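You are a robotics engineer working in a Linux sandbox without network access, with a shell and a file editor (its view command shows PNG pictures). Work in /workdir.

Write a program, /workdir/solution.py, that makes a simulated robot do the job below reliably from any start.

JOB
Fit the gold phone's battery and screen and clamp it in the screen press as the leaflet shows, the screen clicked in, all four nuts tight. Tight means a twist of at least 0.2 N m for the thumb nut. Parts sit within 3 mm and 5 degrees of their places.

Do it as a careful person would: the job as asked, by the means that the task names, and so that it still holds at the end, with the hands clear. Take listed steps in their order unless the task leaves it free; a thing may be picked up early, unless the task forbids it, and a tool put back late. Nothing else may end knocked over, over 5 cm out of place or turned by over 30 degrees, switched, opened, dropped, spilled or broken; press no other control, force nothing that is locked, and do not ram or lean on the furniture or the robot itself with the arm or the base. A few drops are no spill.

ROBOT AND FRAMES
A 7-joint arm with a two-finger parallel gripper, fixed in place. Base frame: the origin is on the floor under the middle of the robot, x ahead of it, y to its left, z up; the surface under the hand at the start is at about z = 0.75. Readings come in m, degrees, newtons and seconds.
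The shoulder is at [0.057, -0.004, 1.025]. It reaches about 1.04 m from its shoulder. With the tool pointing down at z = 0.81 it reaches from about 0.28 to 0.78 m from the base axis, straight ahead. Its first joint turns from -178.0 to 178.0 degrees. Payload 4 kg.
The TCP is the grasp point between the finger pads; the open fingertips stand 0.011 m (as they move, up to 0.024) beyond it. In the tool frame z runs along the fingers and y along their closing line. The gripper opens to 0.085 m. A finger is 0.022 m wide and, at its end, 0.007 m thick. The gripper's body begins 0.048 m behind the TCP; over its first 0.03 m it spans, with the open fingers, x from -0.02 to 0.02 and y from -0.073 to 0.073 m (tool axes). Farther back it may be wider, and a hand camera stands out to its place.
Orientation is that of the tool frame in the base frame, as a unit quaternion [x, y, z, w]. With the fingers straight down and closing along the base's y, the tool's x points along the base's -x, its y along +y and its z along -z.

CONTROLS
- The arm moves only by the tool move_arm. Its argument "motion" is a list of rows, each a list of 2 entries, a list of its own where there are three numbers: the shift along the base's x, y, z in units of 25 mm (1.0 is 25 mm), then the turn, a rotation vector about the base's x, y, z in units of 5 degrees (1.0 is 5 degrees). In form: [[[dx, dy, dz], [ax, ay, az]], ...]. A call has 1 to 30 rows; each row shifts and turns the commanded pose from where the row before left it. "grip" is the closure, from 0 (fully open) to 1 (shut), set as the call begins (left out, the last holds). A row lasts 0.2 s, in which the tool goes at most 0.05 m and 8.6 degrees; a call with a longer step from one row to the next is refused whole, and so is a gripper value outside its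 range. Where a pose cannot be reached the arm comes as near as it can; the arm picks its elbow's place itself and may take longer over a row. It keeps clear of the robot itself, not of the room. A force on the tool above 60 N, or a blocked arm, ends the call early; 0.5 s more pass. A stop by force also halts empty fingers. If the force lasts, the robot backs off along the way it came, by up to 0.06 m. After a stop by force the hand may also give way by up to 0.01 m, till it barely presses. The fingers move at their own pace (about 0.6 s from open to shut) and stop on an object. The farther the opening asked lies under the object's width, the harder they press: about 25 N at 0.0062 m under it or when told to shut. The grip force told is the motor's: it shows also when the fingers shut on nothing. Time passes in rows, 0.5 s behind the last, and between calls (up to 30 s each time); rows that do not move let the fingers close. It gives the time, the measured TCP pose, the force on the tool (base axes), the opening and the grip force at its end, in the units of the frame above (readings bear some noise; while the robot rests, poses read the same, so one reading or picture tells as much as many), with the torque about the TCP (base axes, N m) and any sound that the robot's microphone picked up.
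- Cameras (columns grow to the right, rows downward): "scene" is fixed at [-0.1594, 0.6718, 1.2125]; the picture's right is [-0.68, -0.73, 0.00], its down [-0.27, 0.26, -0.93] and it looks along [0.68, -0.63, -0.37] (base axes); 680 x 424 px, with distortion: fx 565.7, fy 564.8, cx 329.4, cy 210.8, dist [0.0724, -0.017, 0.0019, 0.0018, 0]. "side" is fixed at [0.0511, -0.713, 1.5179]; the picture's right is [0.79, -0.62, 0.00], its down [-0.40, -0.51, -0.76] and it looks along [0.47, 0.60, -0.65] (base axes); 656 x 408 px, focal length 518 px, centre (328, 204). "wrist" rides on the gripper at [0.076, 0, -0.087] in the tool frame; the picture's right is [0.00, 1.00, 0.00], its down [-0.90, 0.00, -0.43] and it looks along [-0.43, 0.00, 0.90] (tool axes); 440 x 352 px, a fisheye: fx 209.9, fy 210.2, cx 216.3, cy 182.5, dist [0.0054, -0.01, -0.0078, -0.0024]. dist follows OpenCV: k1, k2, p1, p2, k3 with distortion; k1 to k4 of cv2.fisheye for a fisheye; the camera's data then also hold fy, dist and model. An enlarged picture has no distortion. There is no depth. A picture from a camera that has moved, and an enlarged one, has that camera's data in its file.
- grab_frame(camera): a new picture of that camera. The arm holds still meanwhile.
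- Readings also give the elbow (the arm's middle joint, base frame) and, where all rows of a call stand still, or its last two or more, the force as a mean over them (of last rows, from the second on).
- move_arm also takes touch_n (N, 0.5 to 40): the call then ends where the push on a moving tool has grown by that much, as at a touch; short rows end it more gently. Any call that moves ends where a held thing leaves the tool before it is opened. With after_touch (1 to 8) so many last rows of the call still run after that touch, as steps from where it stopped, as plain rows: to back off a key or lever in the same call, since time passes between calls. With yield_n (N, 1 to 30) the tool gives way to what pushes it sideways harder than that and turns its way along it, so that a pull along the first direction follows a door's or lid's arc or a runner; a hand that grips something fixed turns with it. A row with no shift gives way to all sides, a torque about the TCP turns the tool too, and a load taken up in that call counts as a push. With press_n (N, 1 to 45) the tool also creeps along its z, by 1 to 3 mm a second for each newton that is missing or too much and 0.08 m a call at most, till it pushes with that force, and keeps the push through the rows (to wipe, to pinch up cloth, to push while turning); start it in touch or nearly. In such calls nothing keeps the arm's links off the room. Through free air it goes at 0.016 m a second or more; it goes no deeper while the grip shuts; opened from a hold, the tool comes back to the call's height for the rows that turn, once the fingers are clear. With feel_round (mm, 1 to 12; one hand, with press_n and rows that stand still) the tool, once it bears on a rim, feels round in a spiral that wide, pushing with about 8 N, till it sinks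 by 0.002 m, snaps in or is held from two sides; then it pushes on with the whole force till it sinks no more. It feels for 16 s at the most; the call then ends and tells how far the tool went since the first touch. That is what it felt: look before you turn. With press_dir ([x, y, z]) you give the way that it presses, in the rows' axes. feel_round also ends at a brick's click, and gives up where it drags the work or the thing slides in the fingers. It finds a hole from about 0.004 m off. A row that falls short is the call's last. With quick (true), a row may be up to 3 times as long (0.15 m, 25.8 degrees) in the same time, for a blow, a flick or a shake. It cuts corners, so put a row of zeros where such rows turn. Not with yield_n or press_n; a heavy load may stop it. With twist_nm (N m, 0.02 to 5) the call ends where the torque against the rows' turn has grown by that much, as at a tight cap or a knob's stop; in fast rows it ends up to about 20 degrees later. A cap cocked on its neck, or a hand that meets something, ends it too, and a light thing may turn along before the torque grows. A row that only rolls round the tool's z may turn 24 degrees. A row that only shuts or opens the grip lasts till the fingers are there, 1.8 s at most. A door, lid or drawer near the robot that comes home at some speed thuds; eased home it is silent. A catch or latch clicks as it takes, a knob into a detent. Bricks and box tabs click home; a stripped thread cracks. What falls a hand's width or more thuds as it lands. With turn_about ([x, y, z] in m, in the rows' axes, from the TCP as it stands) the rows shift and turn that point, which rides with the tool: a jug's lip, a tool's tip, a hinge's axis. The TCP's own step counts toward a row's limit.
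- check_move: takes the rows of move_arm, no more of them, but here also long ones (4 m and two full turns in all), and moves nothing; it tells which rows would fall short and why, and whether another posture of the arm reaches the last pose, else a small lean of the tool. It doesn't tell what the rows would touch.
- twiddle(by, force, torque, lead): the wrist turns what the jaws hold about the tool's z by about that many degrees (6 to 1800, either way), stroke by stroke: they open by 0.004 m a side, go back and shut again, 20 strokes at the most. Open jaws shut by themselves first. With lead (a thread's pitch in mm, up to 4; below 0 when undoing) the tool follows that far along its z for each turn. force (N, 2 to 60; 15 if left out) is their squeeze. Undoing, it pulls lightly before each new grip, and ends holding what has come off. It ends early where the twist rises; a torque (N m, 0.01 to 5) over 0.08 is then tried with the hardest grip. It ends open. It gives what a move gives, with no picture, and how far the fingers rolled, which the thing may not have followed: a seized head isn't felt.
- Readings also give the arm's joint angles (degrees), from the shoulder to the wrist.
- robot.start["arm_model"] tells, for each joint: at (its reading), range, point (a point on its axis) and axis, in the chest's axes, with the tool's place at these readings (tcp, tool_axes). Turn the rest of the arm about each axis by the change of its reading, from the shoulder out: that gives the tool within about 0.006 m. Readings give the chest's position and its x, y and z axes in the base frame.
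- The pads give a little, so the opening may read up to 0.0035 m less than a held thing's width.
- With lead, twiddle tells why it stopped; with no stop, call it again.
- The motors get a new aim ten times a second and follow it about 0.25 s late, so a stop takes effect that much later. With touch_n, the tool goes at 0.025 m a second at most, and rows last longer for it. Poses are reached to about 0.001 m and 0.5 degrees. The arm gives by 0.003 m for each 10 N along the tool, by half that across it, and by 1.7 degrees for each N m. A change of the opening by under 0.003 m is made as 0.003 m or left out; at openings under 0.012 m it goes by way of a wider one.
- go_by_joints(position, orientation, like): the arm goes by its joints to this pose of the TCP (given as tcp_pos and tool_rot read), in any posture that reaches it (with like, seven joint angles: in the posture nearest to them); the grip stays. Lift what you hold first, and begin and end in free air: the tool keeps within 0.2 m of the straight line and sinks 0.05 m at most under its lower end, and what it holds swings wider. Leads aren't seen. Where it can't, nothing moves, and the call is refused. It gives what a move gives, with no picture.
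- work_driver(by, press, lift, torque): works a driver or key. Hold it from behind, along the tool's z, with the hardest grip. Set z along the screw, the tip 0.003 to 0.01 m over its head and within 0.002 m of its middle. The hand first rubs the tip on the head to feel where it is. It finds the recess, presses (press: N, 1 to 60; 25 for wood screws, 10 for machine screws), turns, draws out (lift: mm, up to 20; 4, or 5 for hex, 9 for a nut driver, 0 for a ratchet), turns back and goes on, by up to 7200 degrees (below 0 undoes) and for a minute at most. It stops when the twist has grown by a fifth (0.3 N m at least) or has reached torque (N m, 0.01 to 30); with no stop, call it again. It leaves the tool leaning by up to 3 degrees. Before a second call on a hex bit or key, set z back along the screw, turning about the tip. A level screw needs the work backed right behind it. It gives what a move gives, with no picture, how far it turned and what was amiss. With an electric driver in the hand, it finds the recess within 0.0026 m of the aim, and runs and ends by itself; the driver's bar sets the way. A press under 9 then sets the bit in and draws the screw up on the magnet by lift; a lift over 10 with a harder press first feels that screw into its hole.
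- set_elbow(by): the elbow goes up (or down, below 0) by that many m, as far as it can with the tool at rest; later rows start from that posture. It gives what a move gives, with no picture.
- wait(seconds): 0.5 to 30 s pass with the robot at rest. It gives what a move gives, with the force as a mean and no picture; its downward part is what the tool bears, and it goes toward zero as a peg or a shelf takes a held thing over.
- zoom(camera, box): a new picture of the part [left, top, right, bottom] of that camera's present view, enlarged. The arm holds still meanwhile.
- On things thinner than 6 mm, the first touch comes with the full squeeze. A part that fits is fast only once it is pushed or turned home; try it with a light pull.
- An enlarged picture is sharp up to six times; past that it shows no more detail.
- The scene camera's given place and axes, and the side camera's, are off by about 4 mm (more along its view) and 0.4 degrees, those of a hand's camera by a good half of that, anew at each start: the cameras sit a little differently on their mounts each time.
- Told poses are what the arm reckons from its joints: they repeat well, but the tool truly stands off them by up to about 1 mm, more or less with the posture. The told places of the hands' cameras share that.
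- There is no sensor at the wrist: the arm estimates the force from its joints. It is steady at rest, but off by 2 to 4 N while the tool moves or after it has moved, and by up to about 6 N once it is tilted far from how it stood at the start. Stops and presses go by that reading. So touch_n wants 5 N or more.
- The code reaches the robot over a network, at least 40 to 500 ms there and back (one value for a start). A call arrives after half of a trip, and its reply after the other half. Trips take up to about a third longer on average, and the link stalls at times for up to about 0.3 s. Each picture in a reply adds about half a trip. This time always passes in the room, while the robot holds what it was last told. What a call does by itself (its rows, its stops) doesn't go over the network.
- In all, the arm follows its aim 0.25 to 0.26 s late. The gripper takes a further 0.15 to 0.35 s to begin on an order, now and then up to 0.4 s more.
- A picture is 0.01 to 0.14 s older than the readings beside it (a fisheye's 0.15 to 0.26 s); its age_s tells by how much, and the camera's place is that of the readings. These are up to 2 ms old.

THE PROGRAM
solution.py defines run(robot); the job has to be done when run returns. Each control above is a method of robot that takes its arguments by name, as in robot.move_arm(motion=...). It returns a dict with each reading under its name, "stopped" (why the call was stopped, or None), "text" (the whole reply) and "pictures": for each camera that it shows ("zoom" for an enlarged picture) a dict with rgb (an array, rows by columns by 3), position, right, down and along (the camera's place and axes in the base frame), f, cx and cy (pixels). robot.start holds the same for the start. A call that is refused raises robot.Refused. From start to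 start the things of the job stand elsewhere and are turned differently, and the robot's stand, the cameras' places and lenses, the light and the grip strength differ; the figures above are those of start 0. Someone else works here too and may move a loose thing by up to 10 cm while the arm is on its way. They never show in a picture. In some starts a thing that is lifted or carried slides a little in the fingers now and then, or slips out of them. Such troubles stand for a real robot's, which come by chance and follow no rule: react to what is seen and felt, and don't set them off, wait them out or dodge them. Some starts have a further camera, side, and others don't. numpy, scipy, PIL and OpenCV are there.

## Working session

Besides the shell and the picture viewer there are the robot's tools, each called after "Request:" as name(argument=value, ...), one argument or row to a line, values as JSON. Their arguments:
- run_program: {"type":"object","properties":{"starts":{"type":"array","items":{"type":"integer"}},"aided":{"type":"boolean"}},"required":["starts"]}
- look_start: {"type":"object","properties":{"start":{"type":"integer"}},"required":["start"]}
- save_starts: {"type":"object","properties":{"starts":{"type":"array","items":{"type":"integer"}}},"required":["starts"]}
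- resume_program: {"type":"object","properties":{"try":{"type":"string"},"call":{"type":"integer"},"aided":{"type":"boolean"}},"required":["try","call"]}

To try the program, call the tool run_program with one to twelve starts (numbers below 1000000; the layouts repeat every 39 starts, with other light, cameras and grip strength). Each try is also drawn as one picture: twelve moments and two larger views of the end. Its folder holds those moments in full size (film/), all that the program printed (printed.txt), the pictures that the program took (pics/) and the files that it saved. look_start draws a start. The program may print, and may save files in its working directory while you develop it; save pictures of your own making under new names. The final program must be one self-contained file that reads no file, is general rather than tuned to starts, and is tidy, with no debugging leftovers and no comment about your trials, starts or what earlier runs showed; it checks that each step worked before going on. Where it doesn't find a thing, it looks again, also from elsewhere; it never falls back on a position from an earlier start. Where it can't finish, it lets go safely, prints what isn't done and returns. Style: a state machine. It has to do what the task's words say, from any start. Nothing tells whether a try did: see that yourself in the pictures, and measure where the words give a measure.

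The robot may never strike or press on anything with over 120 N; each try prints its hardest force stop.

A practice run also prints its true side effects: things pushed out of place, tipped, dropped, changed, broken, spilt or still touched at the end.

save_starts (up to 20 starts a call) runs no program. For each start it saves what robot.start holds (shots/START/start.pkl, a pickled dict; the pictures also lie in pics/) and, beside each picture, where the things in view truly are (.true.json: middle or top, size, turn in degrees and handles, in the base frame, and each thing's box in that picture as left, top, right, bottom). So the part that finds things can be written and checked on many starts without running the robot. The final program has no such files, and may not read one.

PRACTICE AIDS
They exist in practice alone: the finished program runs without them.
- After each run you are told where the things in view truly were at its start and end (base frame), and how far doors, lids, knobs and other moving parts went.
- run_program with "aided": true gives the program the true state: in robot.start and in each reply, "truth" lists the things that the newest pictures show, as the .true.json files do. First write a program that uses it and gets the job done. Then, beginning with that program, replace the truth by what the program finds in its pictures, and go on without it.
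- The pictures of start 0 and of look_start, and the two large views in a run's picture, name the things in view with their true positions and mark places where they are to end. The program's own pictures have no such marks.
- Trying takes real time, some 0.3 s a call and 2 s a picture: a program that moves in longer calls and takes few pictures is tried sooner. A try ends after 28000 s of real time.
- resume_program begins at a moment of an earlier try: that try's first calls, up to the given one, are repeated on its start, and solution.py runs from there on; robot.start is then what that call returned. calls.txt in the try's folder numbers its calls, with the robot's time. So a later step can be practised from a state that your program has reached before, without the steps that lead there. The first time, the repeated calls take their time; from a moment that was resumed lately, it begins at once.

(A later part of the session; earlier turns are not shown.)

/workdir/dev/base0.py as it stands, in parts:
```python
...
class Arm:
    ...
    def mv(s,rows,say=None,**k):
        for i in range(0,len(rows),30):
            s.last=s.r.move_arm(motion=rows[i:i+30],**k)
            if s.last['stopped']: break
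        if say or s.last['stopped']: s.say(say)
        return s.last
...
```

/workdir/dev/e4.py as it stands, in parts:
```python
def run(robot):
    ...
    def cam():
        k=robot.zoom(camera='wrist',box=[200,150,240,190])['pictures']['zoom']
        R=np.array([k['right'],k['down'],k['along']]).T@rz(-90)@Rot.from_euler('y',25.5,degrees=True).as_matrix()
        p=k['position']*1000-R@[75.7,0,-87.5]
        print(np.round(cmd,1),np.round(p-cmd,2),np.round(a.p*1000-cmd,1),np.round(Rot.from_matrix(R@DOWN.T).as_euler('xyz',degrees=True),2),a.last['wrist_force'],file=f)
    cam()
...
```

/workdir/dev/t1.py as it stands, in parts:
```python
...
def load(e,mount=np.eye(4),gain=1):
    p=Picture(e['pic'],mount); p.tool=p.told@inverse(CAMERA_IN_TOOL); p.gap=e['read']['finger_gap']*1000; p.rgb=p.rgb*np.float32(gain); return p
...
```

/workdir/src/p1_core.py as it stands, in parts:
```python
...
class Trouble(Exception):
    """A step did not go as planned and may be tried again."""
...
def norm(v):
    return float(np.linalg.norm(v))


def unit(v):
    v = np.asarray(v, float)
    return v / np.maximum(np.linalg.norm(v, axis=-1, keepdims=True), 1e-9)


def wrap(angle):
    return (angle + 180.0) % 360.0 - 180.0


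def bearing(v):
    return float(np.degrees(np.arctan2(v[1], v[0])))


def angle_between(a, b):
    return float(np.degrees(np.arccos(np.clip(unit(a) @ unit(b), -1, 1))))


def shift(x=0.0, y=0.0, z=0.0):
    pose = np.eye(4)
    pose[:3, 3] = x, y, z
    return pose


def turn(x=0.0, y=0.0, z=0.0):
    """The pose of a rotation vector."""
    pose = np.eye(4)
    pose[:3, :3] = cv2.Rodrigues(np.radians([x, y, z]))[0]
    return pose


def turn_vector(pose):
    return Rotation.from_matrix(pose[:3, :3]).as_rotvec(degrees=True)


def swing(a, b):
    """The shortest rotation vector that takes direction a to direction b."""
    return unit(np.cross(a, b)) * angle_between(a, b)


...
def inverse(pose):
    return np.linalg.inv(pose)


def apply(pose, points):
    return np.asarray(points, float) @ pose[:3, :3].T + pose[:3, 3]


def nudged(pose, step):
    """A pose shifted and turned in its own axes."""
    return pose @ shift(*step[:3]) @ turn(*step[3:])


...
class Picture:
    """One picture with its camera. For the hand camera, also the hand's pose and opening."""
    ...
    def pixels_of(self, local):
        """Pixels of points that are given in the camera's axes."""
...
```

View /workdir/start0/pics/000_scene.png

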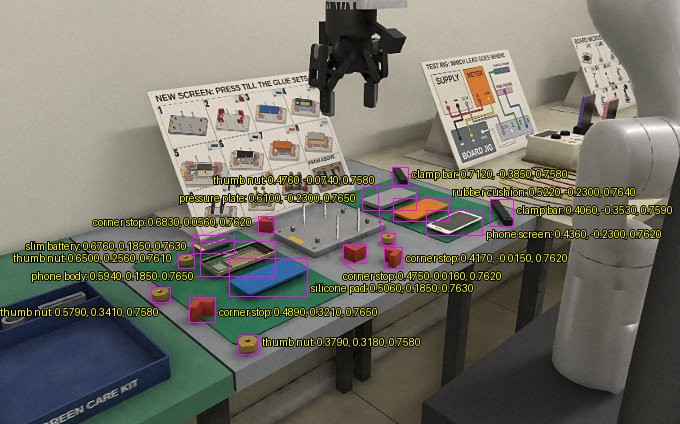

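```bash
cd /workdir && cat dev/e5.py dev/e3.py dev/t1.py; ls runs/008_start0 runs/008_start0/pics; cat shots/0/pics/*scene.true.json | head -60
```

```text
def run(robot):
    a=Arm(robot); Z=[[[0,0,0],[0,0,0]]]; log=[]
    def keep(tag,r,name='zoom'): log.append(dict(tag=tag,pic=r['pictures'][name],read={k:v for k,v in a.last.items() if k not in('pictures','truth')}))
    c=robot.start['pictures']['scene']['position']; P=np.array([0.45,0.10,0.86]); d=c-P; az=np.degrees(np.arctan2(d[1],d[0]))
    for y in (az-180,az-270):
        a.go(P,Rot.from_rotvec(np.cross(d,[0,0,1])/np.hypot(*d[:2])*np.arctan2(d[2],np.hypot(*d[:2]))).as_matrix()@down(y))
        for g in (0.085,0.06,0.03,0.0) if y==az-180 else (0.03,):
            a.grip(g); a.mv(Z); keep('hand',a.szoom(P+[0,0,0.04],0.085))
        keep('hand',a.szoom(P+[0,0,0.1],0.15))
    a.grip(0.085)
    a.go([0.5,0,1.0],down(180))
    for p,t in [((0.45,0,1.05),25),((0.55,0.24,0.96),10),((0.55,-0.02,0.96),10),((0.55,-0.28,0.96),10)]:
        a.go(p,Rot.from_euler('y',-t,degrees=True).as_matrix()@down(180)); a.mv(Z); keep('wide',robot.grab_frame(camera='wrist'),'wrist')
    for tag,pt,h in [('stop',[0.475,0.016,0.762],0.03),('nut',[0.476,-0.074,0.758],0.025),('bar',[0.406,-0.353,0.759],0.075),('peg',[0.545,-0.075,0.785],0.045)]:
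        for off in [(0.02,0.05),(0.02,-0.05),(-0.04,0.0),(0.1,0)]:
            a.go([pt[0]-0.076+off[0],pt[1]+off[1],0.85],down(180)); a.mv(Z); keep(tag,a.wzoom(pt,h))
        keep(tag+'s',a.szoom(pt,h))
    pickle.dump(log,open('log.pkl','wb'))
def run(robot):
    a=Arm(robot); t=time.time(); log=[]
    Z=[[[0,0,0],[0,0,0]]]
    T={t['name']:t for t in robot.start['truth']}
    pad=T['silicone pad']; C=np.array(pad['centre'])+rz(pad['yaw']+90)@[0.0786,-0.2104,0]; C[2]=0.762
    def shot(tag,pt,h):
        a.mv(Z); r=a.wzoom(pt,h); l={k:v for k,v in a.last.items() if k not in('pictures','truth')}
        log.append(dict(tag=tag,pic=r['pictures']['zoom'],read=l,pt=pt))
    a.last=robot.set_elbow(by=0.3); a.say('elbow'); print(a.last['text'])
    a.go([0.5,0,0.98],down(-90 if a.last['joint angles'][6]>0 else 90)); a.go([0.5,0,0.95],down(180))
    def view(tag,pt,yaw,tilt,z,h,off=0.0):
        R=Rot.from_rotvec(tilt,degrees=True).as_matrix()@down(180+yaw); p=np.array(pt)+[0,0,z]-R@[0.076-off,0,-0.087]
        a.go(p,R); shot(tag,pt,h); print(tag,a.last['joint angles'])
    for yaw,tilt,z,off in [(0,(0,0,0),.24,0),(50,(0,0,0),.22,.04),(100,(0,0,0),.22,.04),(145,(0,0,0),.22,.04),(50,(0,0,0),.22,.04),(-50,(0,0,0),.22,.04),(-100,(0,0,0),.22,.04),(-145,(0,0,0),.22,.04),(-90,(25,0,0),.24,0),(-90,(-25,0,0),.24,.08),(0,(0,-25,0),.24,-.06),(0,(25,0,0),.24,0),(0,(-25,0,0),.24,0),(90,(0,-25,0),.24,0),(0,(0,0,0),.36,0),(0,(0,0,0),.19,.03)]:
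        view('press',C,yaw,tilt,z,0.11,off)
    a.last=robot.set_elbow(by=-0.05); view('press',C,0,(0,0,0),.22,.11,.04); view('press',C,-60,(0,0,0),.22,.11,.04)
    a.last=robot.set_elbow(by=0.3)
    a.go(C+[0.08,0,0.12],down(180))
    for g in (0.085,0.058,0.03):
        a.grip(g); shot('fingers',a.p-[0,0,0.005],g/2+0.018)
    a.grip(0.085)
    for n,h in [('silicone pad',.07),('phone body',.07),('slim battery',.045),('pressure plate',.07),('rubber cushion',.07),('phone screen',.07)]:
        view(n,T[n]['centre'],0,(0,0,0),.2,h,0.0); view(n,T[n]['centre'],-60,(0,0,0),.19,h,0.09)
    pickle.dump(log,open('log.pkl','wb'))
    print(time.time()-t)
for f in ('src/p1_core.py','src/p2_shapes.py','src/p3_vision.py','dev/util.py'): exec(open(f).read())
SH={'silicone pad':PAD,'phone body':BODY,'slim battery':BATTERY,'pressure plate':PLATE,'rubber cushion':CUSHION,'phone screen':SCREEN,'stop':STOP,'nut':NUT,'bar':BAR}
def load(e,mount=np.eye(4),gain=1):
    p=Picture(e['pic'],mount); p.tool=p.told@inverse(CAMERA_IN_TOOL); p.gap=e['read']['finger_gap']*1000; p.rgb=p.rgb*np.float32(gain); return p
ims=[]; keep={}
for s in (0,1,4):
    L=pickle.load(open(f'runs/005_start{s}/log.pkl','rb')); T,P=truth(s)
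    if s==0: L+=pickle.load(open(f'runs/008_start0/log.pkl','rb'))
    ps=[load(e) for e in L if e['tag']=='press']
    gain=128/np.median(Picture(pickle.load(open(f'shots/{s}/start.pkl','rb'))['pictures']['wrist']).colours(apply(P,grid(span(60,3),span(60,3)+150,-14))).reshape(-1,3),0)
    for sub in ([0,2,6,10,15],[2,6,8,9,11,13],range(len(ps))):
        for p in ps: p.set_mount(np.eye(4))
        t=time.time(); mount,press,n=calibrate([ps[i] for i in sub],nudged(P,[2,-2,0,0,0,1.5]))
        print(s,n,mount[:3,3],turn_vector(mount),press[:3,3],bearing(press[:3,0]),round(time.time()-t,1))
    for n,sh in SH.items():
        es=[e for e in L if e['tag']==n]
        if not es: continue
        pp=[load(e,mount,gain) for e in es]; c=np.array(es[0].get('pt') or {'stop':[0.475,0.016,0.762],'nut':[0.476,-0.074,0.758],'bar':[0.406,-0.353,0.759]}[n])*1000-sh.middle
        yaws={'stop':range(0,360,45),'bar':[-40]}.get(n,[93]); t=time.time()
        f=best_fit(sh,[level_pose(*c+[2,-2,1],y) for y in yaws],pp,(10,10,5,5,5,10))
        print('  ',n,f.pose[:3,3],np.round(Rotation.from_matrix(f.pose[:3,:3]).as_euler('xyz',degrees=True),2),round(f.support,2),round(time.time()-t,2),'single z',[round(fit_edges(sh,f.pose,[p],(10,10,10,.01,.01,10)).pose[2,3],1) for p in pp])
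        keep[s,n]=(f.pose,pp)
        if s==0 or n=='phone body': ims.append(overlay(sh,f,pp[-1],n))
    keep[s,'press']=(press,[load(e,mount,gain) for e in L if e['tag'] in('press','peg')])
sheet(ims[:10],5,size=380)

# dimension residuals with the foot held at its true height
for n,sh in SH.items():
    A=[];b=[];W=[]
    groups=np.cumsum(np.r_[0,(np.linalg.norm(np.diff(sh.edges[:,0],axis=0),axis=1)>4)|(np.diff(sh.marks)!=0)])*(sh.marks!=0); gs=sorted(set(groups))
    for s in (0,1,4):
        if (s,n) not in keep: continue
        P,pp=keep[s,n]; P=level_pose(*P[:2,3],{'stop':750,'nut':750,'bar':753}.get(n,761),bearing(P[:3,0])); P=fit_edges(sh,P,pp,(5,5,.001,.001,.001,5)).pose
        for p in pp:
            idx,_=visible_edges(sh,P,p,hand_solids(p.tool,p.gap)); pts,ac,off,cl,cr=match_edges(sh,P,p,idx,1.2)
            out=sh.edges[idx,2]+sh.edges[idx,3]; row=np.zeros((len(idx),6*len(gs)))
            for k,g in enumerate(gs):
                m=groups[idx]==g
                row[m,6*k:6*k+6]=np.c_[ac[:,0]*(out[:,0]<-.5),ac[:,0]*(out[:,0]>.5),ac[:,1]*(out[:,1]<-.5),ac[:,1]*(out[:,1]>.5),ac[:,2]*(pts[:,2]>1)*(g!=0),(1-abs((ac*out).sum(1)))*(g==0)*~cr*(abs(out[:,2])>.5)][m]
            A.append(row); b.append(off); W.append(cl)
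    A=np.vstack(A); b=np.concatenate(b); W=np.concatenate(W); x=np.zeros(A.shape[1])
    for sc in (1,.5,.3,.2,.2): w=W/(1+((b-A@x)/sc)**2)**2; x=np.linalg.solve(A.T@(A*w[:,None])+1e-2*np.eye(len(x)),A.T@(w*b))
    print(n,'x0 x1 y0 y1 z fillet',*x.reshape(-1,6))
P,pp=keep[0,'press']
def tick(im,st,xs,ys):
    im=np.clip(im,0,255).astype('u1').copy()
    for u in range(-100,101,10):
        for v in range(-100,101,10): cv2.circle(im,(int(round((u-xs[0])/st)),int(round((v-ys[0])/st))),1,(255,0,0),-1)
    return im
for p in pp[-4:]+[pp[15]]:
    im=np.clip(p.rgb,0,255).astype('u1').copy()
    pts=np.vstack([ring(circle(3,x,y,10),z) for x,y in STUDS for z in (0,STUD_HEIGHT)]+[ring(slab(6,6)+c,z) for c in PEGS for z in (0,PEG_HEIGHT)]+[PRESS.corners,ring(LABEL,0)])
    for u in p.project(apply(P,pts)): cv2.circle(im,(int(round(u[0])),int(round(u[1]))),1,(255,0,0),-1)
    ims.append(im)
sheet([ims[i] for i in (1,6,7)]+ims[-5:],4)
runs/008_start0:
calls.txt
film
film.png
log.pkl
pics
printed.txt
solution.py

runs/008_start0/pics:
000_scene.json
000_scene.png
000_side.json
000_side.png
000_wrist.json
000_wrist.png
004_zoom.json
004_zoom.png
008_zoom.json
008_zoom.png
011_zoom.json
011_zoom.png
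014_zoom.json
014_zoom.png
015_zoom.json
015_zoom.png
020_zoom.json
020_zoom.png
021_zoom.json
021_zoom.png
027_wrist.json
027_wrist.png
031_wrist.json
031_wrist.png
034_wrist.json
034_wrist.png
038_wrist.json
038_wrist.png
041_zoom.json
041_zoom.png
045_zoom.json
045_zoom.png
048_zoom.json
048_zoom.png
052_zoom.json
052_zoom.png
053_zoom.json
053_zoom.png
056_zoom.json
056_zoom.png
059_zoom.json
059_zoom.png
063_zoom.json
063_zoom.png
066_zoom.json
066_zoom.png
067_zoom.json
067_zoom.png
071_zoom.json
071_zoom.png
074_zoom.json
074_zoom.png
078_zoom.json
078_zoom.png
081_zoom.json
081_zoom.png
082_zoom.json
082_zoom.png
086_zoom.json
086_zoom.png
089_zoom.json
089_zoom.png
092_zoom.json
092_zoom.png
096_zoom.json
096_zoom.png
097_zoom.json
097_zoom.png
{"time_s": 0.0, "things": [{"name": "corner stop", "centre": [0.489, 0.321, 0.765], "size": [0.028, 0.028, 0.024], "yaw": 130.0, "tilt": 0, "foot_top_z": [0.753, 0.777], "box": [189, 297, 215, 322]}, {"name": "corner stop", "centre": [0.417, -0.015, 0.762], "size": [0.028, 0.028, 0.024], "yaw": 16.0, "tilt": 0, "foot_top_z": [0.75, 0.774], "box": [384, 247, 402, 268]}, {"name": "corner stop", "centre": [0.683, 0.056, 0.762], "size": [0.028, 0.028, 0.024], "yaw": -142.0, "tilt": 0, "foot_top_z": [0.75, 0.774], "box": [258, 216, 274, 233]}, {"name": "corner stop", "centre": [0.475, 0.016, 0.762], "size": [0.028, 0.028, 0.024], "yaw": -90.0, "tilt": 0, "foot_top_z": [0.75, 0.774], "box": [343, 244, 366, 263]}, {"name": "silicone pad", "centre": [0.506, 0.185, 0.763], "size": [0.122, 0.058, 0.005], "yaw": -90.0, "tilt": 0, "foot_top_z": [0.761, 0.766], "box": [229, 258, 307, 296]}, {"name": "phone body", "centre": [0.594, 0.185, 0.765], "size": [0.122, 0.058, 0.007], "yaw": -90.0, "tilt": 0, "foot_top_z": [0.761, 0.768], "box":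 [200, 241, 275, 276]}, {"name": "slim battery", "centre": [0.676, 0.185, 0.763], "size": [0.068, 0.034, 0.004], "yaw": -90.0, "tilt": 0, "foot_top_z": [0.761, 0.765], "box": [193, 235, 234, 253]}, {"name": "rubber cushion", "centre": [0.522, -0.23, 0.764], "size": [0.122, 0.058, 0.006], "yaw": -90.0, "tilt": 0, "foot_top_z": [0.761, 0.767], "box": [393, 198, 448, 221]}, {"name": "pressure plate", "centre": [0.61, -0.23, 0.765], "size": [0.122, 0.058, 0.009], "yaw": -90.0, "tilt": 0, "foot_top_z": [0.761, 0.77], "box": [362, 187, 416, 210]}, {"name": "clamp bar", "centre": [0.406, -0.353, 0.759], "size": [0.018, 0.118, 0.012], "yaw": -134.0, "tilt": 0, "foot_top_z": [0.753, 0.765], "box": [490, 199, 513, 226]}, {"name": "clamp bar", "centre": [0.712, -0.385, 0.758], "size": [0.018, 0.118, 0.012], "yaw": -129.0, "tilt": 3, "foot_top_z": [0.75, 0.767], "box": [392, 167, 408, 185]}, {"name": "phone screen", "centre": [0.436, -0.23, 0.762], "size": [0.119, 0.055, 0.002], "yaw": -90.0, "tilt": 0, "foot_top_z": [0.761, 0.763], "box": [426, 210, 482, 235]}, {"name": "thumb nut", "centre": [0.579, 0.341, 0.758], "size": [0.026, 0.025, 0.016], "yaw": -51.0, "tilt": 0, "foot_top_z": [0.75, 0.766], "box": [151, 287, 170, 302]}, {"name": "thumb nut", "centre": [0.476, -0.074, 0.758], "size": [0.026, 0.025, 0.016], "yaw": 59.0, "tilt": 0, "foot_top_z": [0.75, 0.766], "box": [381, 233, 395, 245]}, {"name": "thumb nut", "centre": [0.379, 0.318, 0.758], "size": [0.026, 0.025, 0.016], "yaw": 15.0, "tilt": 0, "foot_top_z": [0.75, 0.766], "box": [238, 335, 258, 354]}, {"name": "thumb nut", "centre": [0.65, 0.256, 0.761], "size": [0.026, 0.025, 0.016], "yaw": 176.0, "tilt": 0, "foot_top_z": [0.753, 0.769], "box": [178, 254, 194, 268]}]}
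```

```bash
cd /workdir && ls runs/002_start0/pics/*.png runs/003_start0/pics/*.png pics; cat dev/e1.py dev/e2.py
```

```text
runs/002_start0/pics/000_scene.png
runs/002_start0/pics/000_side.png
runs/002_start0/pics/000_wrist.png
runs/002_start0/pics/001_zoom.png
runs/002_start0/pics/002_zoom.png
runs/002_start0/pics/003_zoom.png
runs/002_start0/pics/004_zoom.png
runs/002_start0/pics/005_zoom.png
runs/002_start0/pics/006_zoom.png
runs/002_start0/pics/007_zoom.png
runs/002_start0/pics/008_zoom.png
runs/002_start0/pics/009_zoom.png
runs/002_start0/pics/010_zoom.png
runs/003_start0/pics/000_scene.png
runs/003_start0/pics/000_side.png
runs/003_start0/pics/000_wrist.png
runs/003_start0/pics/003_zoom.png
runs/003_start0/pics/007_zoom.png
runs/003_start0/pics/010_zoom.png
runs/003_start0/pics/014_zoom.png
runs/003_start0/pics/017_zoom.png
runs/003_start0/pics/021_zoom.png
runs/003_start0/pics/023_zoom.png
runs/003_start0/pics/025_zoom.png
runs/003_start0/pics/028_zoom.png
runs/003_start0/pics/030_zoom.png
runs/003_start0/pics/032_zoom.png
runs/003_start0/pics/034_zoom.png

pics:
a.png
b.png
m0.png
m1.png
def run(robot):
    a=Arm(robot); t=time.time()
    C=np.array([0.592,-0.02,0.765])
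    for yaw,off,z in [(0,(0,0),0.92),(90,(0,0),0.92),(-45,(0,0),0.92),(0,(-0.1,0),0.88),(0,(-0.04,0.1),0.88),(0,(-0.04,-0.1),0.88)]:
        R=down(yaw); p=C+[off[0],off[1],0]-R@[0.076,0,0]; p[2]=z
        a.go(p,R,say='go'); a.go(p,R,say='go2'); print(p)
        r=a.wzoom(C,0.11); print(r['text'], r.keys(), time.time()-t)
    for pt,h in [([0.594,0.185,0.765],0.07),([0.676,0.185,0.763],0.045),([0.475,0.016,0.762],0.028),([0.476,-0.074,0.758],0.025),([0.436,-0.23,0.762],0.07),([0.406,-0.353,0.759],0.07)]:
        R=down(0); p=np.array(pt)-R@[0.076,0,0]-[0.03,0,0]; p[2]=0.85
        a.go(p,R,say='go'); a.wzoom(pt,h)
    print(robot.check_move(motion=[[[20,0,0],[0,0,0]]])['text'])
    print(r['truth'])
    print(time.time()-t)
def run(robot):
    a=Arm(robot); t=time.time()
    Z=[[[0,0,0],[0,0,0]]]
    a.go([0.5,0,0.95],down(-90),say='a'); a.go([0.55,0,0.92],down(-179.9),say='b')
    for i in range(2): a.last=robot.wait(seconds=1); a.say('wait')
    for i in range(2): a.mv(Z,say='zero')
    for ax in range(3):
        for sg in [1]*5+[-1]*6:
            d=np.zeros(3); d[ax]=sg*0.0003; a.mv(a.rows(d),say=f'step{ax}{sg:+d}')
    for g in [0.1,0.2,0.3,0.4,0.5,0.6,0.7,0.8,0.9,1.0,0.5,0]:
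        a.mv(Z,grip=g,say=f'grip{g}')
        if g in (0.3,0.7,1.0,0): robot.zoom(camera='wrist',box=[120,140,320,340]); a.szoom(a.p+[0,0,0.04],0.09)
    print(time.time()-t)
    # stop
    a.go([0.475,0.016,0.83],down(-180),say='over',grip=0.5)
    a.go([0.475,0.016,0.780],say='down')
    a.grip(0,say='shut')
    a.wzoom(a.p-[0,0,0.015],0.03)
    a.go([0.475,0.016,1.0],say='up')
    a.wzoom(a.p-[0,0,0.015],0.03)
    c=robot.start['pictures']['scene']['position']; d=c-np.array([0.45,0.2,1.1]); d/=np.linalg.norm(d); d[2]-=0.35; d/=np.linalg.norm(d)
    ax=np.cross([0,0,-1],d); ang=np.arccos(-d[2]); R=Rot.from_rotvec(ax/np.linalg.norm(ax)*ang).as_matrix()@down(180)
    a.go([0.45,0.2,1.1],R,say='show')
    a.szoom(a.p+a.R@[0,0,0.02],0.05)
    a.go([0.475,0.016,1.0],down(180),say='back')
    a.go([0.475,0.016,0.80],down(180))
    a.go([0.475,0.016,0.775],touch_n=6,say='put'); a.grip(0.045,say='open')
    a.go([0.475,0.016,0.84]); a.go([0.476,-0.074,0.84]); a.go([0.476,-0.074,0.778]); a.grip(0,say='nut')
    a.go([0.475,0.016,1.0],say='up')
    a.wzoom(a.p-[0,0,0.015],0.03)
    a.go([0.45,0.2,1.1],R,say='show')
    a.szoom(a.p+a.R@[0,0,0.02],0.05)
    a.go([0.475,0.016,1.0],down(180),say='back')
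    a.go([0.476,-0.074,0.80],down(180)); a.go([0.476,-0.074,0.772],touch_n=6,say='put'); a.grip(0.045,say='open')
    a.go([0.476,-0.074,0.84]); a.go([0.40,-0.09,0.84])
    for g in [0,0.15,0.3,0.45,0.6,0.8,1.0]:
        a.go([0.40,-0.09,0.782],grip=g); a.mv(Z*2)
        a.go([0.40,-0.09,0.755],step=0.001,touch_n=6,say=f'table {g}')
        a.last=robot.wait(seconds=0.5); a.say('w')
        a.go([0.40,-0.09,0.782])
    print(time.time()-t)
```

```bash
cd /workdir && rm -f pics/a.png && cat dev/mont.py && python dev/mont.py pics/a.png 2 680 runs/002_start0/pics/00[1-6]_zoom.png
```

```text
import sys,glob
from PIL import Image, ImageDraw
# usage: mont.py out cols size files...
out,cols,size=sys.argv[1],int(sys.argv[2]),int(sys.argv[3]); fs=sys.argv[4:]
ims=[Image.open(f).convert('RGB') for f in fs]
ims=[i.resize((size,int(i.height*size/i.width)),Image.LANCZOS) for i in ims]
H=max(i.height for i in ims); rows=(len(ims)+cols-1)//cols
m=Image.new('RGB',(size*cols,H*rows))
for j,i in enumerate(ims):
    ImageDraw.Draw(i).text((3,3),fs[j].split('/')[-1],fill=(255,255,0)); m.paste(i,((j%cols)*size,(j//cols)*H))
m.save(out)
```

View /workdir/pics/a.png

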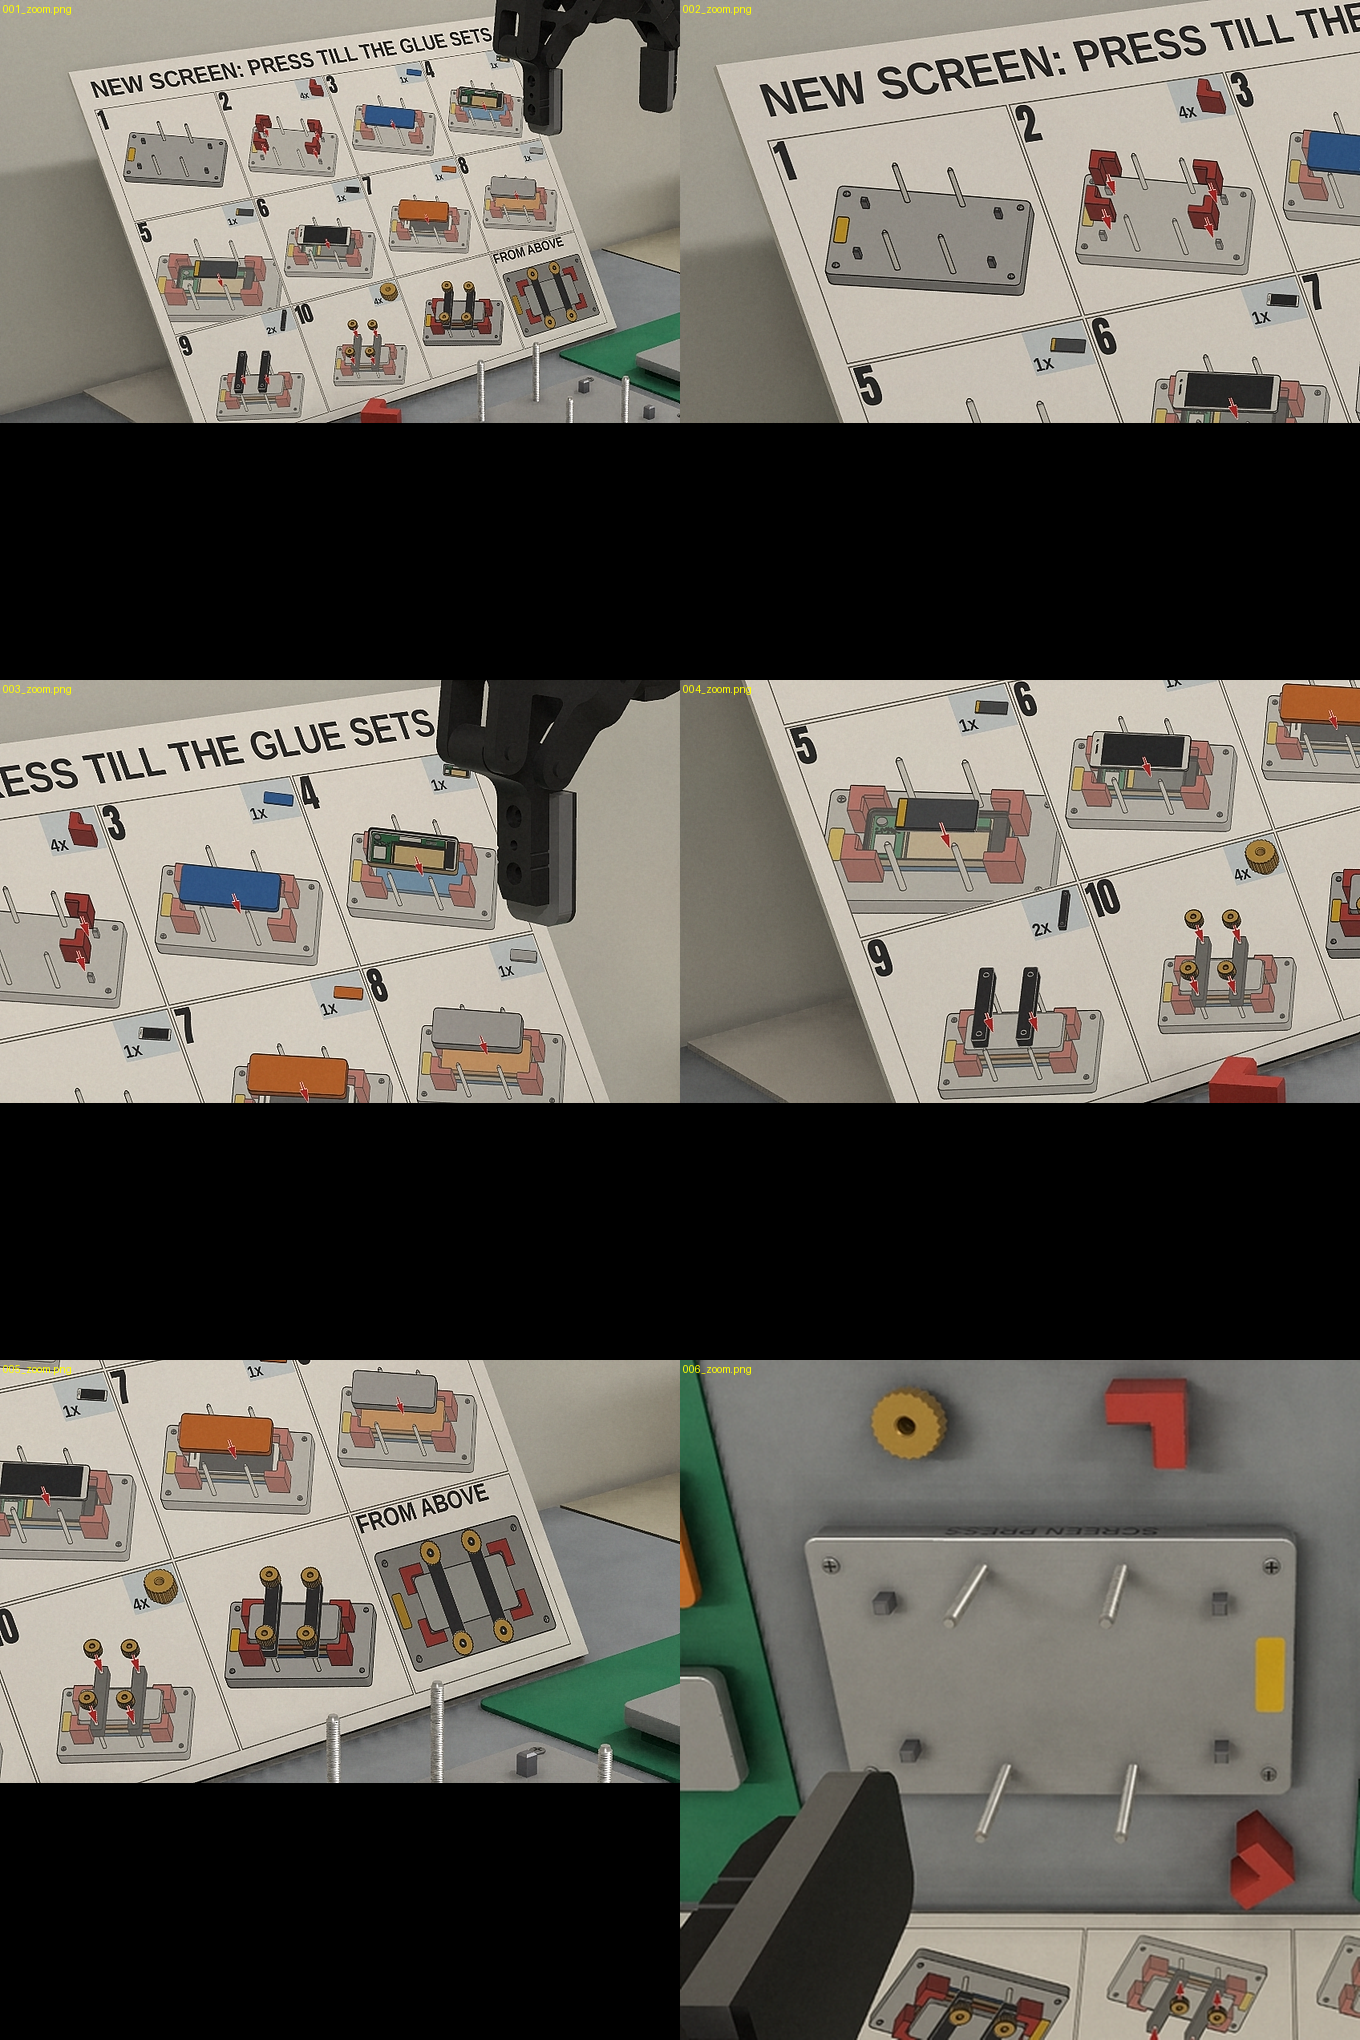

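```bash
cd /workdir && python -c "
import pickle,numpy as np
for s in range(20):
    d=pickle.load(open(f'shots/{s}/start.pkl','rb')); print(s,d['joint angles'],d['tcp_pos'],d['tool_rot'],d['chest position'],list(d['pictures']))
print(d['arm_model'])
"; grep -E "^press|elbow" runs/005_start0/printed.txt | head -24
```

```text
0 [-36.0, 25.1, -64.1, 91.2, 22.9, 78.2, 149.3] [0.4568, 0.0539, 1.0369] [0.0, 1.0, 0.0, 0.0] [-0.0001, -0.0001, 1.0247] ['scene', 'wrist', 'side']
1 [3.4, 10.9, 32.2, 83.2, -5.8, 87.5, -151.5] [0.4222, -0.1453, 1.1133] [0.0, 1.0, 0.0, 0.0] [0.0, -0.0, 1.0249] ['scene', 'wrist', 'side']
2 [31.9, 13.5, -6.6, 79.1, 1.5, 87.4, 141.6] [0.3875, 0.2474, 1.1107] [0.0, 1.0, 0.0, 0.0] [0.0, -0.0, 1.0249] ['scene', 'wrist', 'side']
3 [18.8, 28.4, 43.1, 79.3, -19.3, 79.7, -155.8] [0.5399, -0.0611, 1.0255] [-0.001, 1.0, 0.0, 0.0] [-0.0, 0.0001, 1.0246] ['scene', 'wrist', 'side']
4 [4.3, 24.3, 43.0, 78.2, -16.4, 83.7, -142.1] [0.4883, -0.1804, 1.061] [-0.001, 1.0, -0.001, 0.001] [-0.0001, 0.0, 1.0248] ['scene', 'wrist', 'side']
5 [28.8, 13.5, -9.2, 77.3, 2.2, 89.3, 142.2] [0.3922, 0.2401, 1.1214] [0.0, 1.0, 0.0, 0.0] [0.0001, 0.0, 1.0247] ['scene', 'wrist', 'side']
6 [-32.5, 22.3, -64.7, 79.5, 20.1, 90.5, 149.9] [0.4537, 0.0728, 1.1117] [-0.001, 1.0, 0.0, 0.0] [0.0, 0.0001, 1.0249] ['scene', 'wrist', 'side']
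7 [-16.2, 17.6, 24.6, 81.2, -7.3, 82.7, -139.3] [0.4237, -0.2403, 1.0747] [0.0, 1.0, 0.0, 0.0] [-0.0, -0.0002, 1.0247] ['scene', 'wrist', 'side']
8 [-33.7, 24.3, -74.9, 92.8, 23.7, 81.3, 136.2] [0.4148, 0.1178, 1.0563] [0.001, 1.0, 0.0, 0.0] [0.0002, 0.0, 1.0248] ['scene', 'wrist', 'side']
9 [38.3, 13.9, -2.3, 76.5, 0.5, 89.5, 139.6] [0.3771, 0.2681, 1.1212] [-0.001, 1.0, 0.0, 0.0] [-0.0, 0.0002, 1.0248] ['scene', 'wrist', 'side']
10 [0.0, 12.3, 17.9, 86.1, -3.8, 82.3, -162.0] [0.4495, -0.0956, 1.0827] [0.0, 1.0, 0.0, -0.001] [0.0001, -0.0001, 1.0249] ['scene', 'wrist', 'side']
11 [-13.4, 25.0, -50.3, 86.0, 19.4, 78.1, 141.6] [0.4649, 0.1486, 1.036] [0.0, 1.0, 0.0, 0.001] [0.0001, -0.0001, 1.0248] ['scene', 'wrist', 'side']
12 [-32.0, 14.0, 13.1, 84.7, -3.2, 81.6, -134.9] [0.3688, -0.2749, 1.0768] [0.0, 1.0, 0.0, 0.0] [0.0001, -0.0001, 1.0247] ['scene', 'wrist', 'side']
13 [53.6, 16.9, -2.1, 89.6, 0.7, 73.5, 124.3] [0.3008, 0.3482, 1.0292] [-0.001, 1.0, 0.0, 0.001] [0.0001, -0.0001, 1.0248] ['scene', 'wrist', 'side']
14 [49.0, 15.4, 0.5, 88.0, -0.1, 76.6, 131.3] [0.3358, 0.3141, 1.0485] [0.003, 1.0, 0.0, 0.001] [-0.0001, 0.0001, 1.0247] ['scene', 'wrist', 'side']
15 [-29.9, 15.1, 14.0, 91.2, -3.7, 74.2, -135.3] [0.3736, -0.2676, 1.0353] [-0.002, 1.0, 0.0, 0.0] [-0.0, 0.0002, 1.0246] ['scene', 'wrist', 'side']
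16 [-45.2, 14.1, 0.6, 81.9, -0.2, 84.0, -134.2] [0.3517, -0.2954, 1.0903] [0.0, 1.0, 0.001, 0.0] [-0.0002, -0.0003, 1.0248] ['scene', 'wrist', 'side']
17 [5.6, 14.9, -29.2, 79.7, 7.2, 87.3, 145.6] [0.4204, 0.1862, 1.1084] [0.0, 1.0, 0.0, 0.0] [0.0, 0.0, 1.025] ['scene', 'wrist', 'side']
18 [-29.6, 26.1, 17.4, 71.6, -7.6, 83.4, -133.8] [0.4402, -0.318, 1.0551] [0.0, 1.0, 0.0, -0.001] [0.0, -0.0, 1.0248] ['scene', 'wrist', 'side']
19 [1.8, 12.2, 18.0, 86.0, -3.8, 82.4, -163.7] [0.4522, -0.0838, 1.0843] [0.0, 1.0, 0.0, 0.0] [-0.0, -0.0002, 1.0247] ['scene', 'wrist', 'side']
{'at': [1.79, 12.23, 18.02, 85.95, -3.78, 82.42, -163.66], 'range': [[-175.0, 175.0], [-126.0, 126.0], [-175.0, 175.0], [2.0, 145.0], [-175.0, 175.0], [-117.0, 117.0], [-175.0, 175.0]], 'point': [[0.06, 0.0, -0.1284], [0.0602, -0.0054, 0.0], [0.1049, -0.0104, 0.2056], [0.1512, -0.0028, 0.4108], [0.3512, -0.0549, 0.3829], [0.452, -0.0842, 0.3689], [0.452, -0.0841, 0.2015]], 'axis': [[0.0, 0.0, 1.0], [-0.0313, 0.9995, 0.0], [-0.2117, -0.0066, -0.9773], [0.2724, 0.96, -0.0655], [-0.9512, 0.2789, 0.1319], [0.2814, 0.9596, -0.0001], [0.0, 0.0001, 1.0]], 'slides': [False, False, False, False, False, False, False], 'tcp': [0.452, -0.0841, 0.0594], 'tool_axes': [[-1.0, 0.0, 0.0], [0.0, 1.0, -0.0001], [0.0, -0.0001, -1.0]]}
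elbow 2.6 [0.4568, 0.0539, 1.037] [0. 0. 0.] F [-1.0, -2.5, 0.6] T [0.25, -0.14, 0.0] gap 0.0851 0.1 ['out of reach, approached as far as the arm can: row 1']
elbow: [0.1609, -0.0102, 1.4329]
press [13.9, 27.6, 25.1, 98.2, -13.5, 57.2, 16.2]
press [1.3, 34.7, 12.1, 87.7, -8.0, 58.6, 62.8]
press [-6.6, 38.0, 0.0, 80.8, 0.2, 61.1, 106.3]
press [-11.7, 41.7, -12.4, 75.1, 8.9, 64.4, 143.4]
press [1.7, 34.7, 12.9, 88.0, -8.7, 58.5, 63.6]
press [23.1, 37.9, 38.0, 89.0, -25.3, 62.3, -28.7]
press [28.5, 44.6, 50.2, 83.1, -35.3, 68.7, -73.5]
press [28.9, 50.8, 59.8, 77.8, -43.5, 75.4, -113.4]
press [17.0, 39.0, 40.1, 81.0, -48.4, 81.7, -58.2]
press [38.8, 48.5, 60.6, 83.5, -17.6, 64.1, -73.6]
press [-8.5, 21.2, -4.5, 128.6, -5.3, 5.4, 9.9]
press [-28.8, 32.3, -20.8, 95.1, -15.8, 60.4, 19.4]
press [8.7, 28.7, 0.4, 98.5, 28.5, 59.9, -24.5]
press [-39.1, 33.4, -38.5, 99.5, 31.3, 31.1, 76.4]
press [-15.6, 21.2, -18.0, 83.6, 6.8, 76.3, -2.9]
press [-13.7, 35.4, -16.4, 94.7, 12.3, 51.6, -7.5]
press [-33.6, 44.5, -54.0, 89.7, 38.6, 66.0, -28.9]
press [-21.4, 40.4, -37.5, 86.4, 26.5, 62.2, -82.0]
pressure plate [-46.2, 43.4, -35.8, 83.4, 27.1, 61.6, 4.7]
pressure plate [-32.5, 51.1, -19.4, 62.9, 15.7, 68.6, -45.7]
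```

```bash
cd /workdir && df -h . | tail -1 && cat > src/p4_arm.py <<'EOF'


# ---------------------------------------------------------------- the arm

SHOULDER = np.array([60.0, 0.0, 1025.0])
UPPER_ARM, FOREARM, WRIST_TO_TCP = 421.0, 314.0, 309.5
STILL = [[0, 0, 0], [0, 0, 0]]


def azimuth(point):
    return bearing(point - SHOULDER)


def tool_pose(point, heading, lean=(0, 0, 0)):
    """The tool pointing down with its camera toward a heading, then leant by a level rotation vector."""
    return shift(*point) @ turn(*lean) @ turn(z=heading) @ turn(x=180)


def lean_toward(direction, angle):
    """The rotation vector that swings the fingertips toward a bearing."""
    return turn(z=direction)[:3, 1] * -angle


def attitude(tool, roll=0.0):
    """The heading and the lean of a tool pose, with the wrist's roll taken nearest to a given one."""
    lean = swing(-UP, tool[:3, 2])
    near = azimuth(tool[:3, 3]) + roll
    return near + wrap(bearing((turn(*-lean) @ tool)[:3, 0]) - near), lean


def wrist_roll(tool):
    return attitude(tool)[0] - azimuth(tool[:3, 3])


def reachable(tool):
    """Whether the arm takes a pose with its elbow up and its joints away from their ends."""
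    wrist = tool[:3, 3] - WRIST_TO_TCP * tool[:3, 2] - SHOULDER
    distance = norm(wrist)
    if not 250 < distance < UPPER_ARM + FOREARM - 12:
        return False
    bend = np.degrees(np.arccos((distance ** 2 + FOREARM ** 2 - UPPER_ARM ** 2) / (2 * distance * FOREARM)))
    pitch = np.degrees(np.arctan2(tool[:2, 2] @ unit(wrist[:2]), -tool[2, 2]))
    wrist_bend = 180 - angle_between(wrist, UP) - bend - pitch
    return 8 < wrist_bend < 108 and abs(wrist_roll(tool)) < 148 - 0.4 * angle_between(tool[:3, 2], -UP)


def poses_between(start, goal, step, turn_step, roll=0.0):
    """Evenly spaced tool poses up to the goal, which keep the wrist's roll within its range."""
    (heading, lean), (goal_heading, goal_lean) = attitude(start, roll), attitude(goal)
    way = goal[:3, 3] - start[:3, 3]
    count = int(max(norm(way) / step, (abs(goal_heading - heading) + norm(goal_lean - lean)) / turn_step)) + 1
    return [tool_pose(start[:3, 3] + t * way, heading + t * (goal_heading - heading), lean + t * (goal_lean - lean))
            for t in np.arange(1, count + 1) / count]


class Arm:
    """The robot's controls in terms of poses. The aim is the pose last commanded."""

    def __init__(self, robot):
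        self.robot = robot
        self.mount, self.gain = np.eye(4), np.ones(3, np.float32)
        self.reading = robot.wait(seconds=0.5)
        self.lens = Picture(robot.grab_frame(camera="wrist")["pictures"]["wrist"])
        self.aim = self.lens.told @ inverse(CAMERA_IN_TOOL)
        self.bias = np.array(self.reading["tcp_pos"]) * 1000 - self.aim[:3, 3]
        self.free_moves = 0
        self.heard = ""

    @property
    def tool(self):
        pose = shift(*np.array(self.reading["tcp_pos"]) * 1000 - self.bias)
        pose[:3, :3] = Rotation.from_quat(self.reading["tool_rot"]).as_matrix()
        return pose

    @property
    def gap(self):
        return self.reading["finger_gap"] * 1000

    @property
    def force(self):
        return np.array(self.reading["wrist_force"])

    def call(self, control, **arguments):
        """Runs a control that gives readings, and tells why it stopped early, if it did."""
        try:
            self.reading = getattr(self.robot, control)(**arguments)
        except self.robot.Refused as refusal:
            raise Trouble(f"{control} was refused: {refusal}") from None
        self.heard += self.reading["text"]
        return self.reading["stopped"]

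    def take_aim_from_tool(self):
        self.aim, self.free_moves = self.tool, 0

    def rows_through(self, goals, step):
        rows, roll = [], self.reading["joint angles"][6]
        for goal in goals:
            for pose in poses_between(self.aim, goal, step, 8.0, roll):
                rows.append([((pose[:3, 3] - self.aim[:3, 3]) / 25).tolist(),
                             (turn_vector(pose @ inverse(self.aim)) / 5).tolist()])
                self.aim = pose
            roll = 0.0
        return rows

    def move(self, *goals, step=45.0):
        """Moves through free air and comes to rest."""
        rows = self.rows_through(goals, step) + [STILL]
        for first in range(0, len(rows), 30):
            stopped = self.call("move_arm", motion=rows[first:first + 30])
            if stopped:
                self.take_aim_from_tool()
                raise Trouble(f"a move was stopped: {stopped}")
        miss = inverse(self.aim) @ self.tool
        self.free_moves += 1
        self.aim = nudged(self.aim, np.r_[miss[:3, 3], turn_vector(miss)] / min(self.free_moves, 4))
        if "out of reach" in self.reading["text"] and norm(miss[:3, 3]) + norm(turn_vector(miss)) > 4:
            self.take_aim_from_tool()
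            raise Trouble("a pose was out of reach")

    def feel(self, goal, force=6.0, step=2.0):
        """Moves slowly toward a pose. Tells whether a touch ended the move."""
        step = max(step, norm(goal[:3, 3] - self.aim[:3, 3]) / 29)
        touched = bool(self.call("move_arm", motion=self.rows_through([goal], step), touch_n=force))
        if touched:
            self.take_aim_from_tool()
        return touched

    def press(self, force, seconds=1.0, **options):
        """Pushes along the fingers."""
        stopped = self.call("move_arm", motion=[STILL] * round(seconds / 0.2), press_n=force, **options)
        self.take_aim_from_tool()
        return stopped

    def grip(self, gap):
        self.call("move_arm", motion=[STILL], grip=float(np.clip(1 - gap / OPEN, 0, 1)))

    def unwind(self, goal):
        """Goes to a pose in free air by the joints, into the posture with the elbow up."""
        self.call("go_by_joints", position=(goal[:3, 3] / 1000).tolist(),
                  orientation=Rotation.from_matrix(goal[:3, :3]).as_quat().tolist(),
                  like=[azimuth(goal[:3, 3]), 15, 0, 100, 0, 65, wrist_roll(goal)])
        self.take_aim_from_tool()

    def raise_elbow(self):
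        if abs(self.reading["joint angles"][2]) > 35:
            self.call("set_elbow", by=0.3)

    def picture_of(self, data):
        picture = Picture(data, self.mount, gap=self.gap)
        picture.tool = picture.told @ inverse(CAMERA_IN_TOOL)
        picture.rgb *= self.gain
        return picture

    def look(self):
        return self.picture_of(self.robot.grab_frame(camera="wrist")["pictures"]["wrist"])

    def zoom(self, points, margin=8.0):
        """An enlarged picture of the hand camera that shows some points with a margin round them."""
        local = apply(inverse(self.tool @ CAMERA_IN_TOOL @ self.mount), points)
        pixels = self.lens.pixels_of(local)
        middle = (pixels.min(0) + pixels.max(0)) / 2
        half = np.ptp(pixels, axis=0).max() / 2 + margin * self.lens.focal[0] / norm(local.mean(0))
        size = self.lens.rgb.shape[1::-1]
        box = np.r_[np.clip(middle - half, 0, np.subtract(size, 40)), np.clip(middle + half, 40, size)]
        return self.picture_of(self.robot.zoom(camera="wrist", box=[int(v) for v in box])["pictures"]["zoom"])
EOF
python - <<'EOF'
import pickle,numpy as np
L=pickle.load(open('/workdir/runs/008_start0/log.pkl','rb'))
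for e in L:
    if e['tag'] in('stop','bar','wide'):
        p=e['pic']; print(e['tag'],p['rgb'].shape,{k:v for k,v in p.items() if k!='rgb'})
EOF
grep zoom /workdir/runs/008_start0/calls.txt | sed -n 8,12p
```

```text
/dev/vda        252G  1.6G   80G   2% /
wide (352, 440, 3) {'position': array([ 4.8350e-01, -8.0000e-04,  1.1598e+00]), 'right': array([ 9.0e-04, -1.0e+00,  3.8e-03]), 'down': array([-9.999e-01, -8.000e-04,  1.420e-02]), 'along': array([-0.0142, -0.0038, -0.9999]), 'f': 209.9, 'cx': 216.3, 'cy': 182.5, 'fy': 210.2, 'dist': array([ 0.0054, -0.01  , -0.0078, -0.0024]), 'model': 'fisheye', 'age_s': 0.239}
wide (352, 440, 3) {'position': array([0.6089, 0.2401, 1.0593]), 'right': array([-0.002 , -1.    ,  0.0018]), 'down': array([-0.9659,  0.0024,  0.2591]), 'along': array([-0.2591, -0.0013, -0.9659]), 'f': 209.9, 'cx': 216.3, 'cy': 182.5, 'fy': 210.2, 'dist': array([ 0.0054, -0.01  , -0.0078, -0.0024]), 'model': 'fisheye', 'age_s': 0.228}
wide (352, 440, 3) {'position': array([ 0.6107, -0.0199,  1.0594]), 'right': array([ 0.0028, -1.    ,  0.0031]), 'down': array([-0.9622, -0.0018,  0.2724]), 'along': array([-0.2723, -0.0038, -0.9622]), 'f': 209.9, 'cx': 216.3, 'cy': 182.5, 'fy': 210.2, 'dist': array([ 0.0054, -0.01  , -0.0078, -0.0024]), 'model': 'fisheye', 'age_s': 0.237}
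wide (352, 440, 3) {'position': array([ 0.611 , -0.2812,  1.0585]), 'right': array([ 5.0e-04, -1.0e+00, -3.7e-03]), 'down': array([-0.962 , -0.0015,  0.2729]), 'along': array([-0.2729,  0.0035, -0.962 ]), 'f': 209.9, 'cx': 216.3, 'cy': 182.5, 'fy': 210.2, 'dist': array([ 0.0054, -0.01  , -0.0078, -0.0024]), 'model': 'fisheye', 'age_s': 0.236}
stop (440, 440, 3) {'position': array([0.4949, 0.0654, 0.9374]), 'right': array([-0.0018, -1.    , -0.0025]), 'down': array([-9.039e-01,  6.000e-04,  4.278e-01]), 'along': array([-0.4278,  0.003 , -0.9039]), 'f': 1069.9, 'cx': -121.3, 'cy': 612.6, 'age_s': 0.23}
stop (440, 440, 3) {'position': array([ 0.4954, -0.0341,  0.9374]), 'right': array([-0.001 , -1.    ,  0.0042]), 'down': array([-0.9017,  0.0027,  0.4325]), 'along': array([-0.4325, -0.0034, -0.9017]), 'f': 1078.2, 'cx': 573.4, 'cy': 619.4, 'age_s': 0.238}
stop (440, 440, 3) {'position': array([0.4352, 0.0145, 0.9374]), 'right': array([-4.0e-04, -1.0e+00, -4.6e-03]), 'down': array([-0.9032, -0.0016,  0.4293]), 'along': array([-0.4293,  0.0043, -0.9032]), 'f': 755.8, 'cx': 223.9, 'cy': 854.1, 'age_s': 0.222}
stop (440, 440, 3) {'position': array([0.5751, 0.0169, 0.9371]), 'right': array([ 0.0084, -1.    ,  0.001 ]), 'down': array([-0.9033, -0.0071,  0.429 ]), 'along': array([-0.429 , -0.0046, -0.9033]), 'f': 1432.5, 'cx': 218.5, 'cy': 110.9, 'age_s': 0.241}
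bar (440, 440, 3) {'position': array([ 0.426 , -0.3038,  0.937 ]), 'right': array([-0.0013, -1.    , -0.002 ]), 'down': array([-9.046e-01,  3.000e-04,  4.263e-01]), 'along': array([-0.4263,  0.0024, -0.9046]), 'f': 350.6, 'cx': 57.1, 'cy': 407.1, 'age_s': 0.215}
bar (440, 440, 3) {'position': array([ 0.4267, -0.4036,  0.9373]), 'right': array([-1.0e-04, -1.0e+00, -2.1e-03]), 'down': array([-9.014e-01, -9.000e-04,  4.329e-01]), 'along': array([-0.4329,  0.0019, -0.9014]), 'f': 347.1, 'cx': 383.8, 'cy': 409.2, 'age_s': 0.246}
bar (440, 440, 3) {'position': array([ 0.3667, -0.3537,  0.9374]), 'right': array([ 6.0e-04, -1.0e+00,  1.3e-03]), 'down': array([-0.903 , -0.    ,  0.4297]), 'along': array([-0.4297, -0.0014, -0.903 ]), 'f': 349.3, 'cx': 222.3, 'cy': 497.4, 'age_s': 0.231}
bar (440, 440, 3) {'position': array([ 0.5059, -0.3531,  0.9374]), 'right': array([ 8.0e-04, -1.0e+00,  1.7e-03]), 'down': array([-0.9031,  0.    ,  0.4295]), 'along': array([-0.4295, -0.0019, -0.9031]), 'f': 535.0, 'cx': 220.9, 'cy': 178.0, 'age_s': 0.239}
36 35.8 s zoom
39 38.0 s zoom
42 39.9 s zoom
45 42.4 s zoom
46 42.6 s zoom
```

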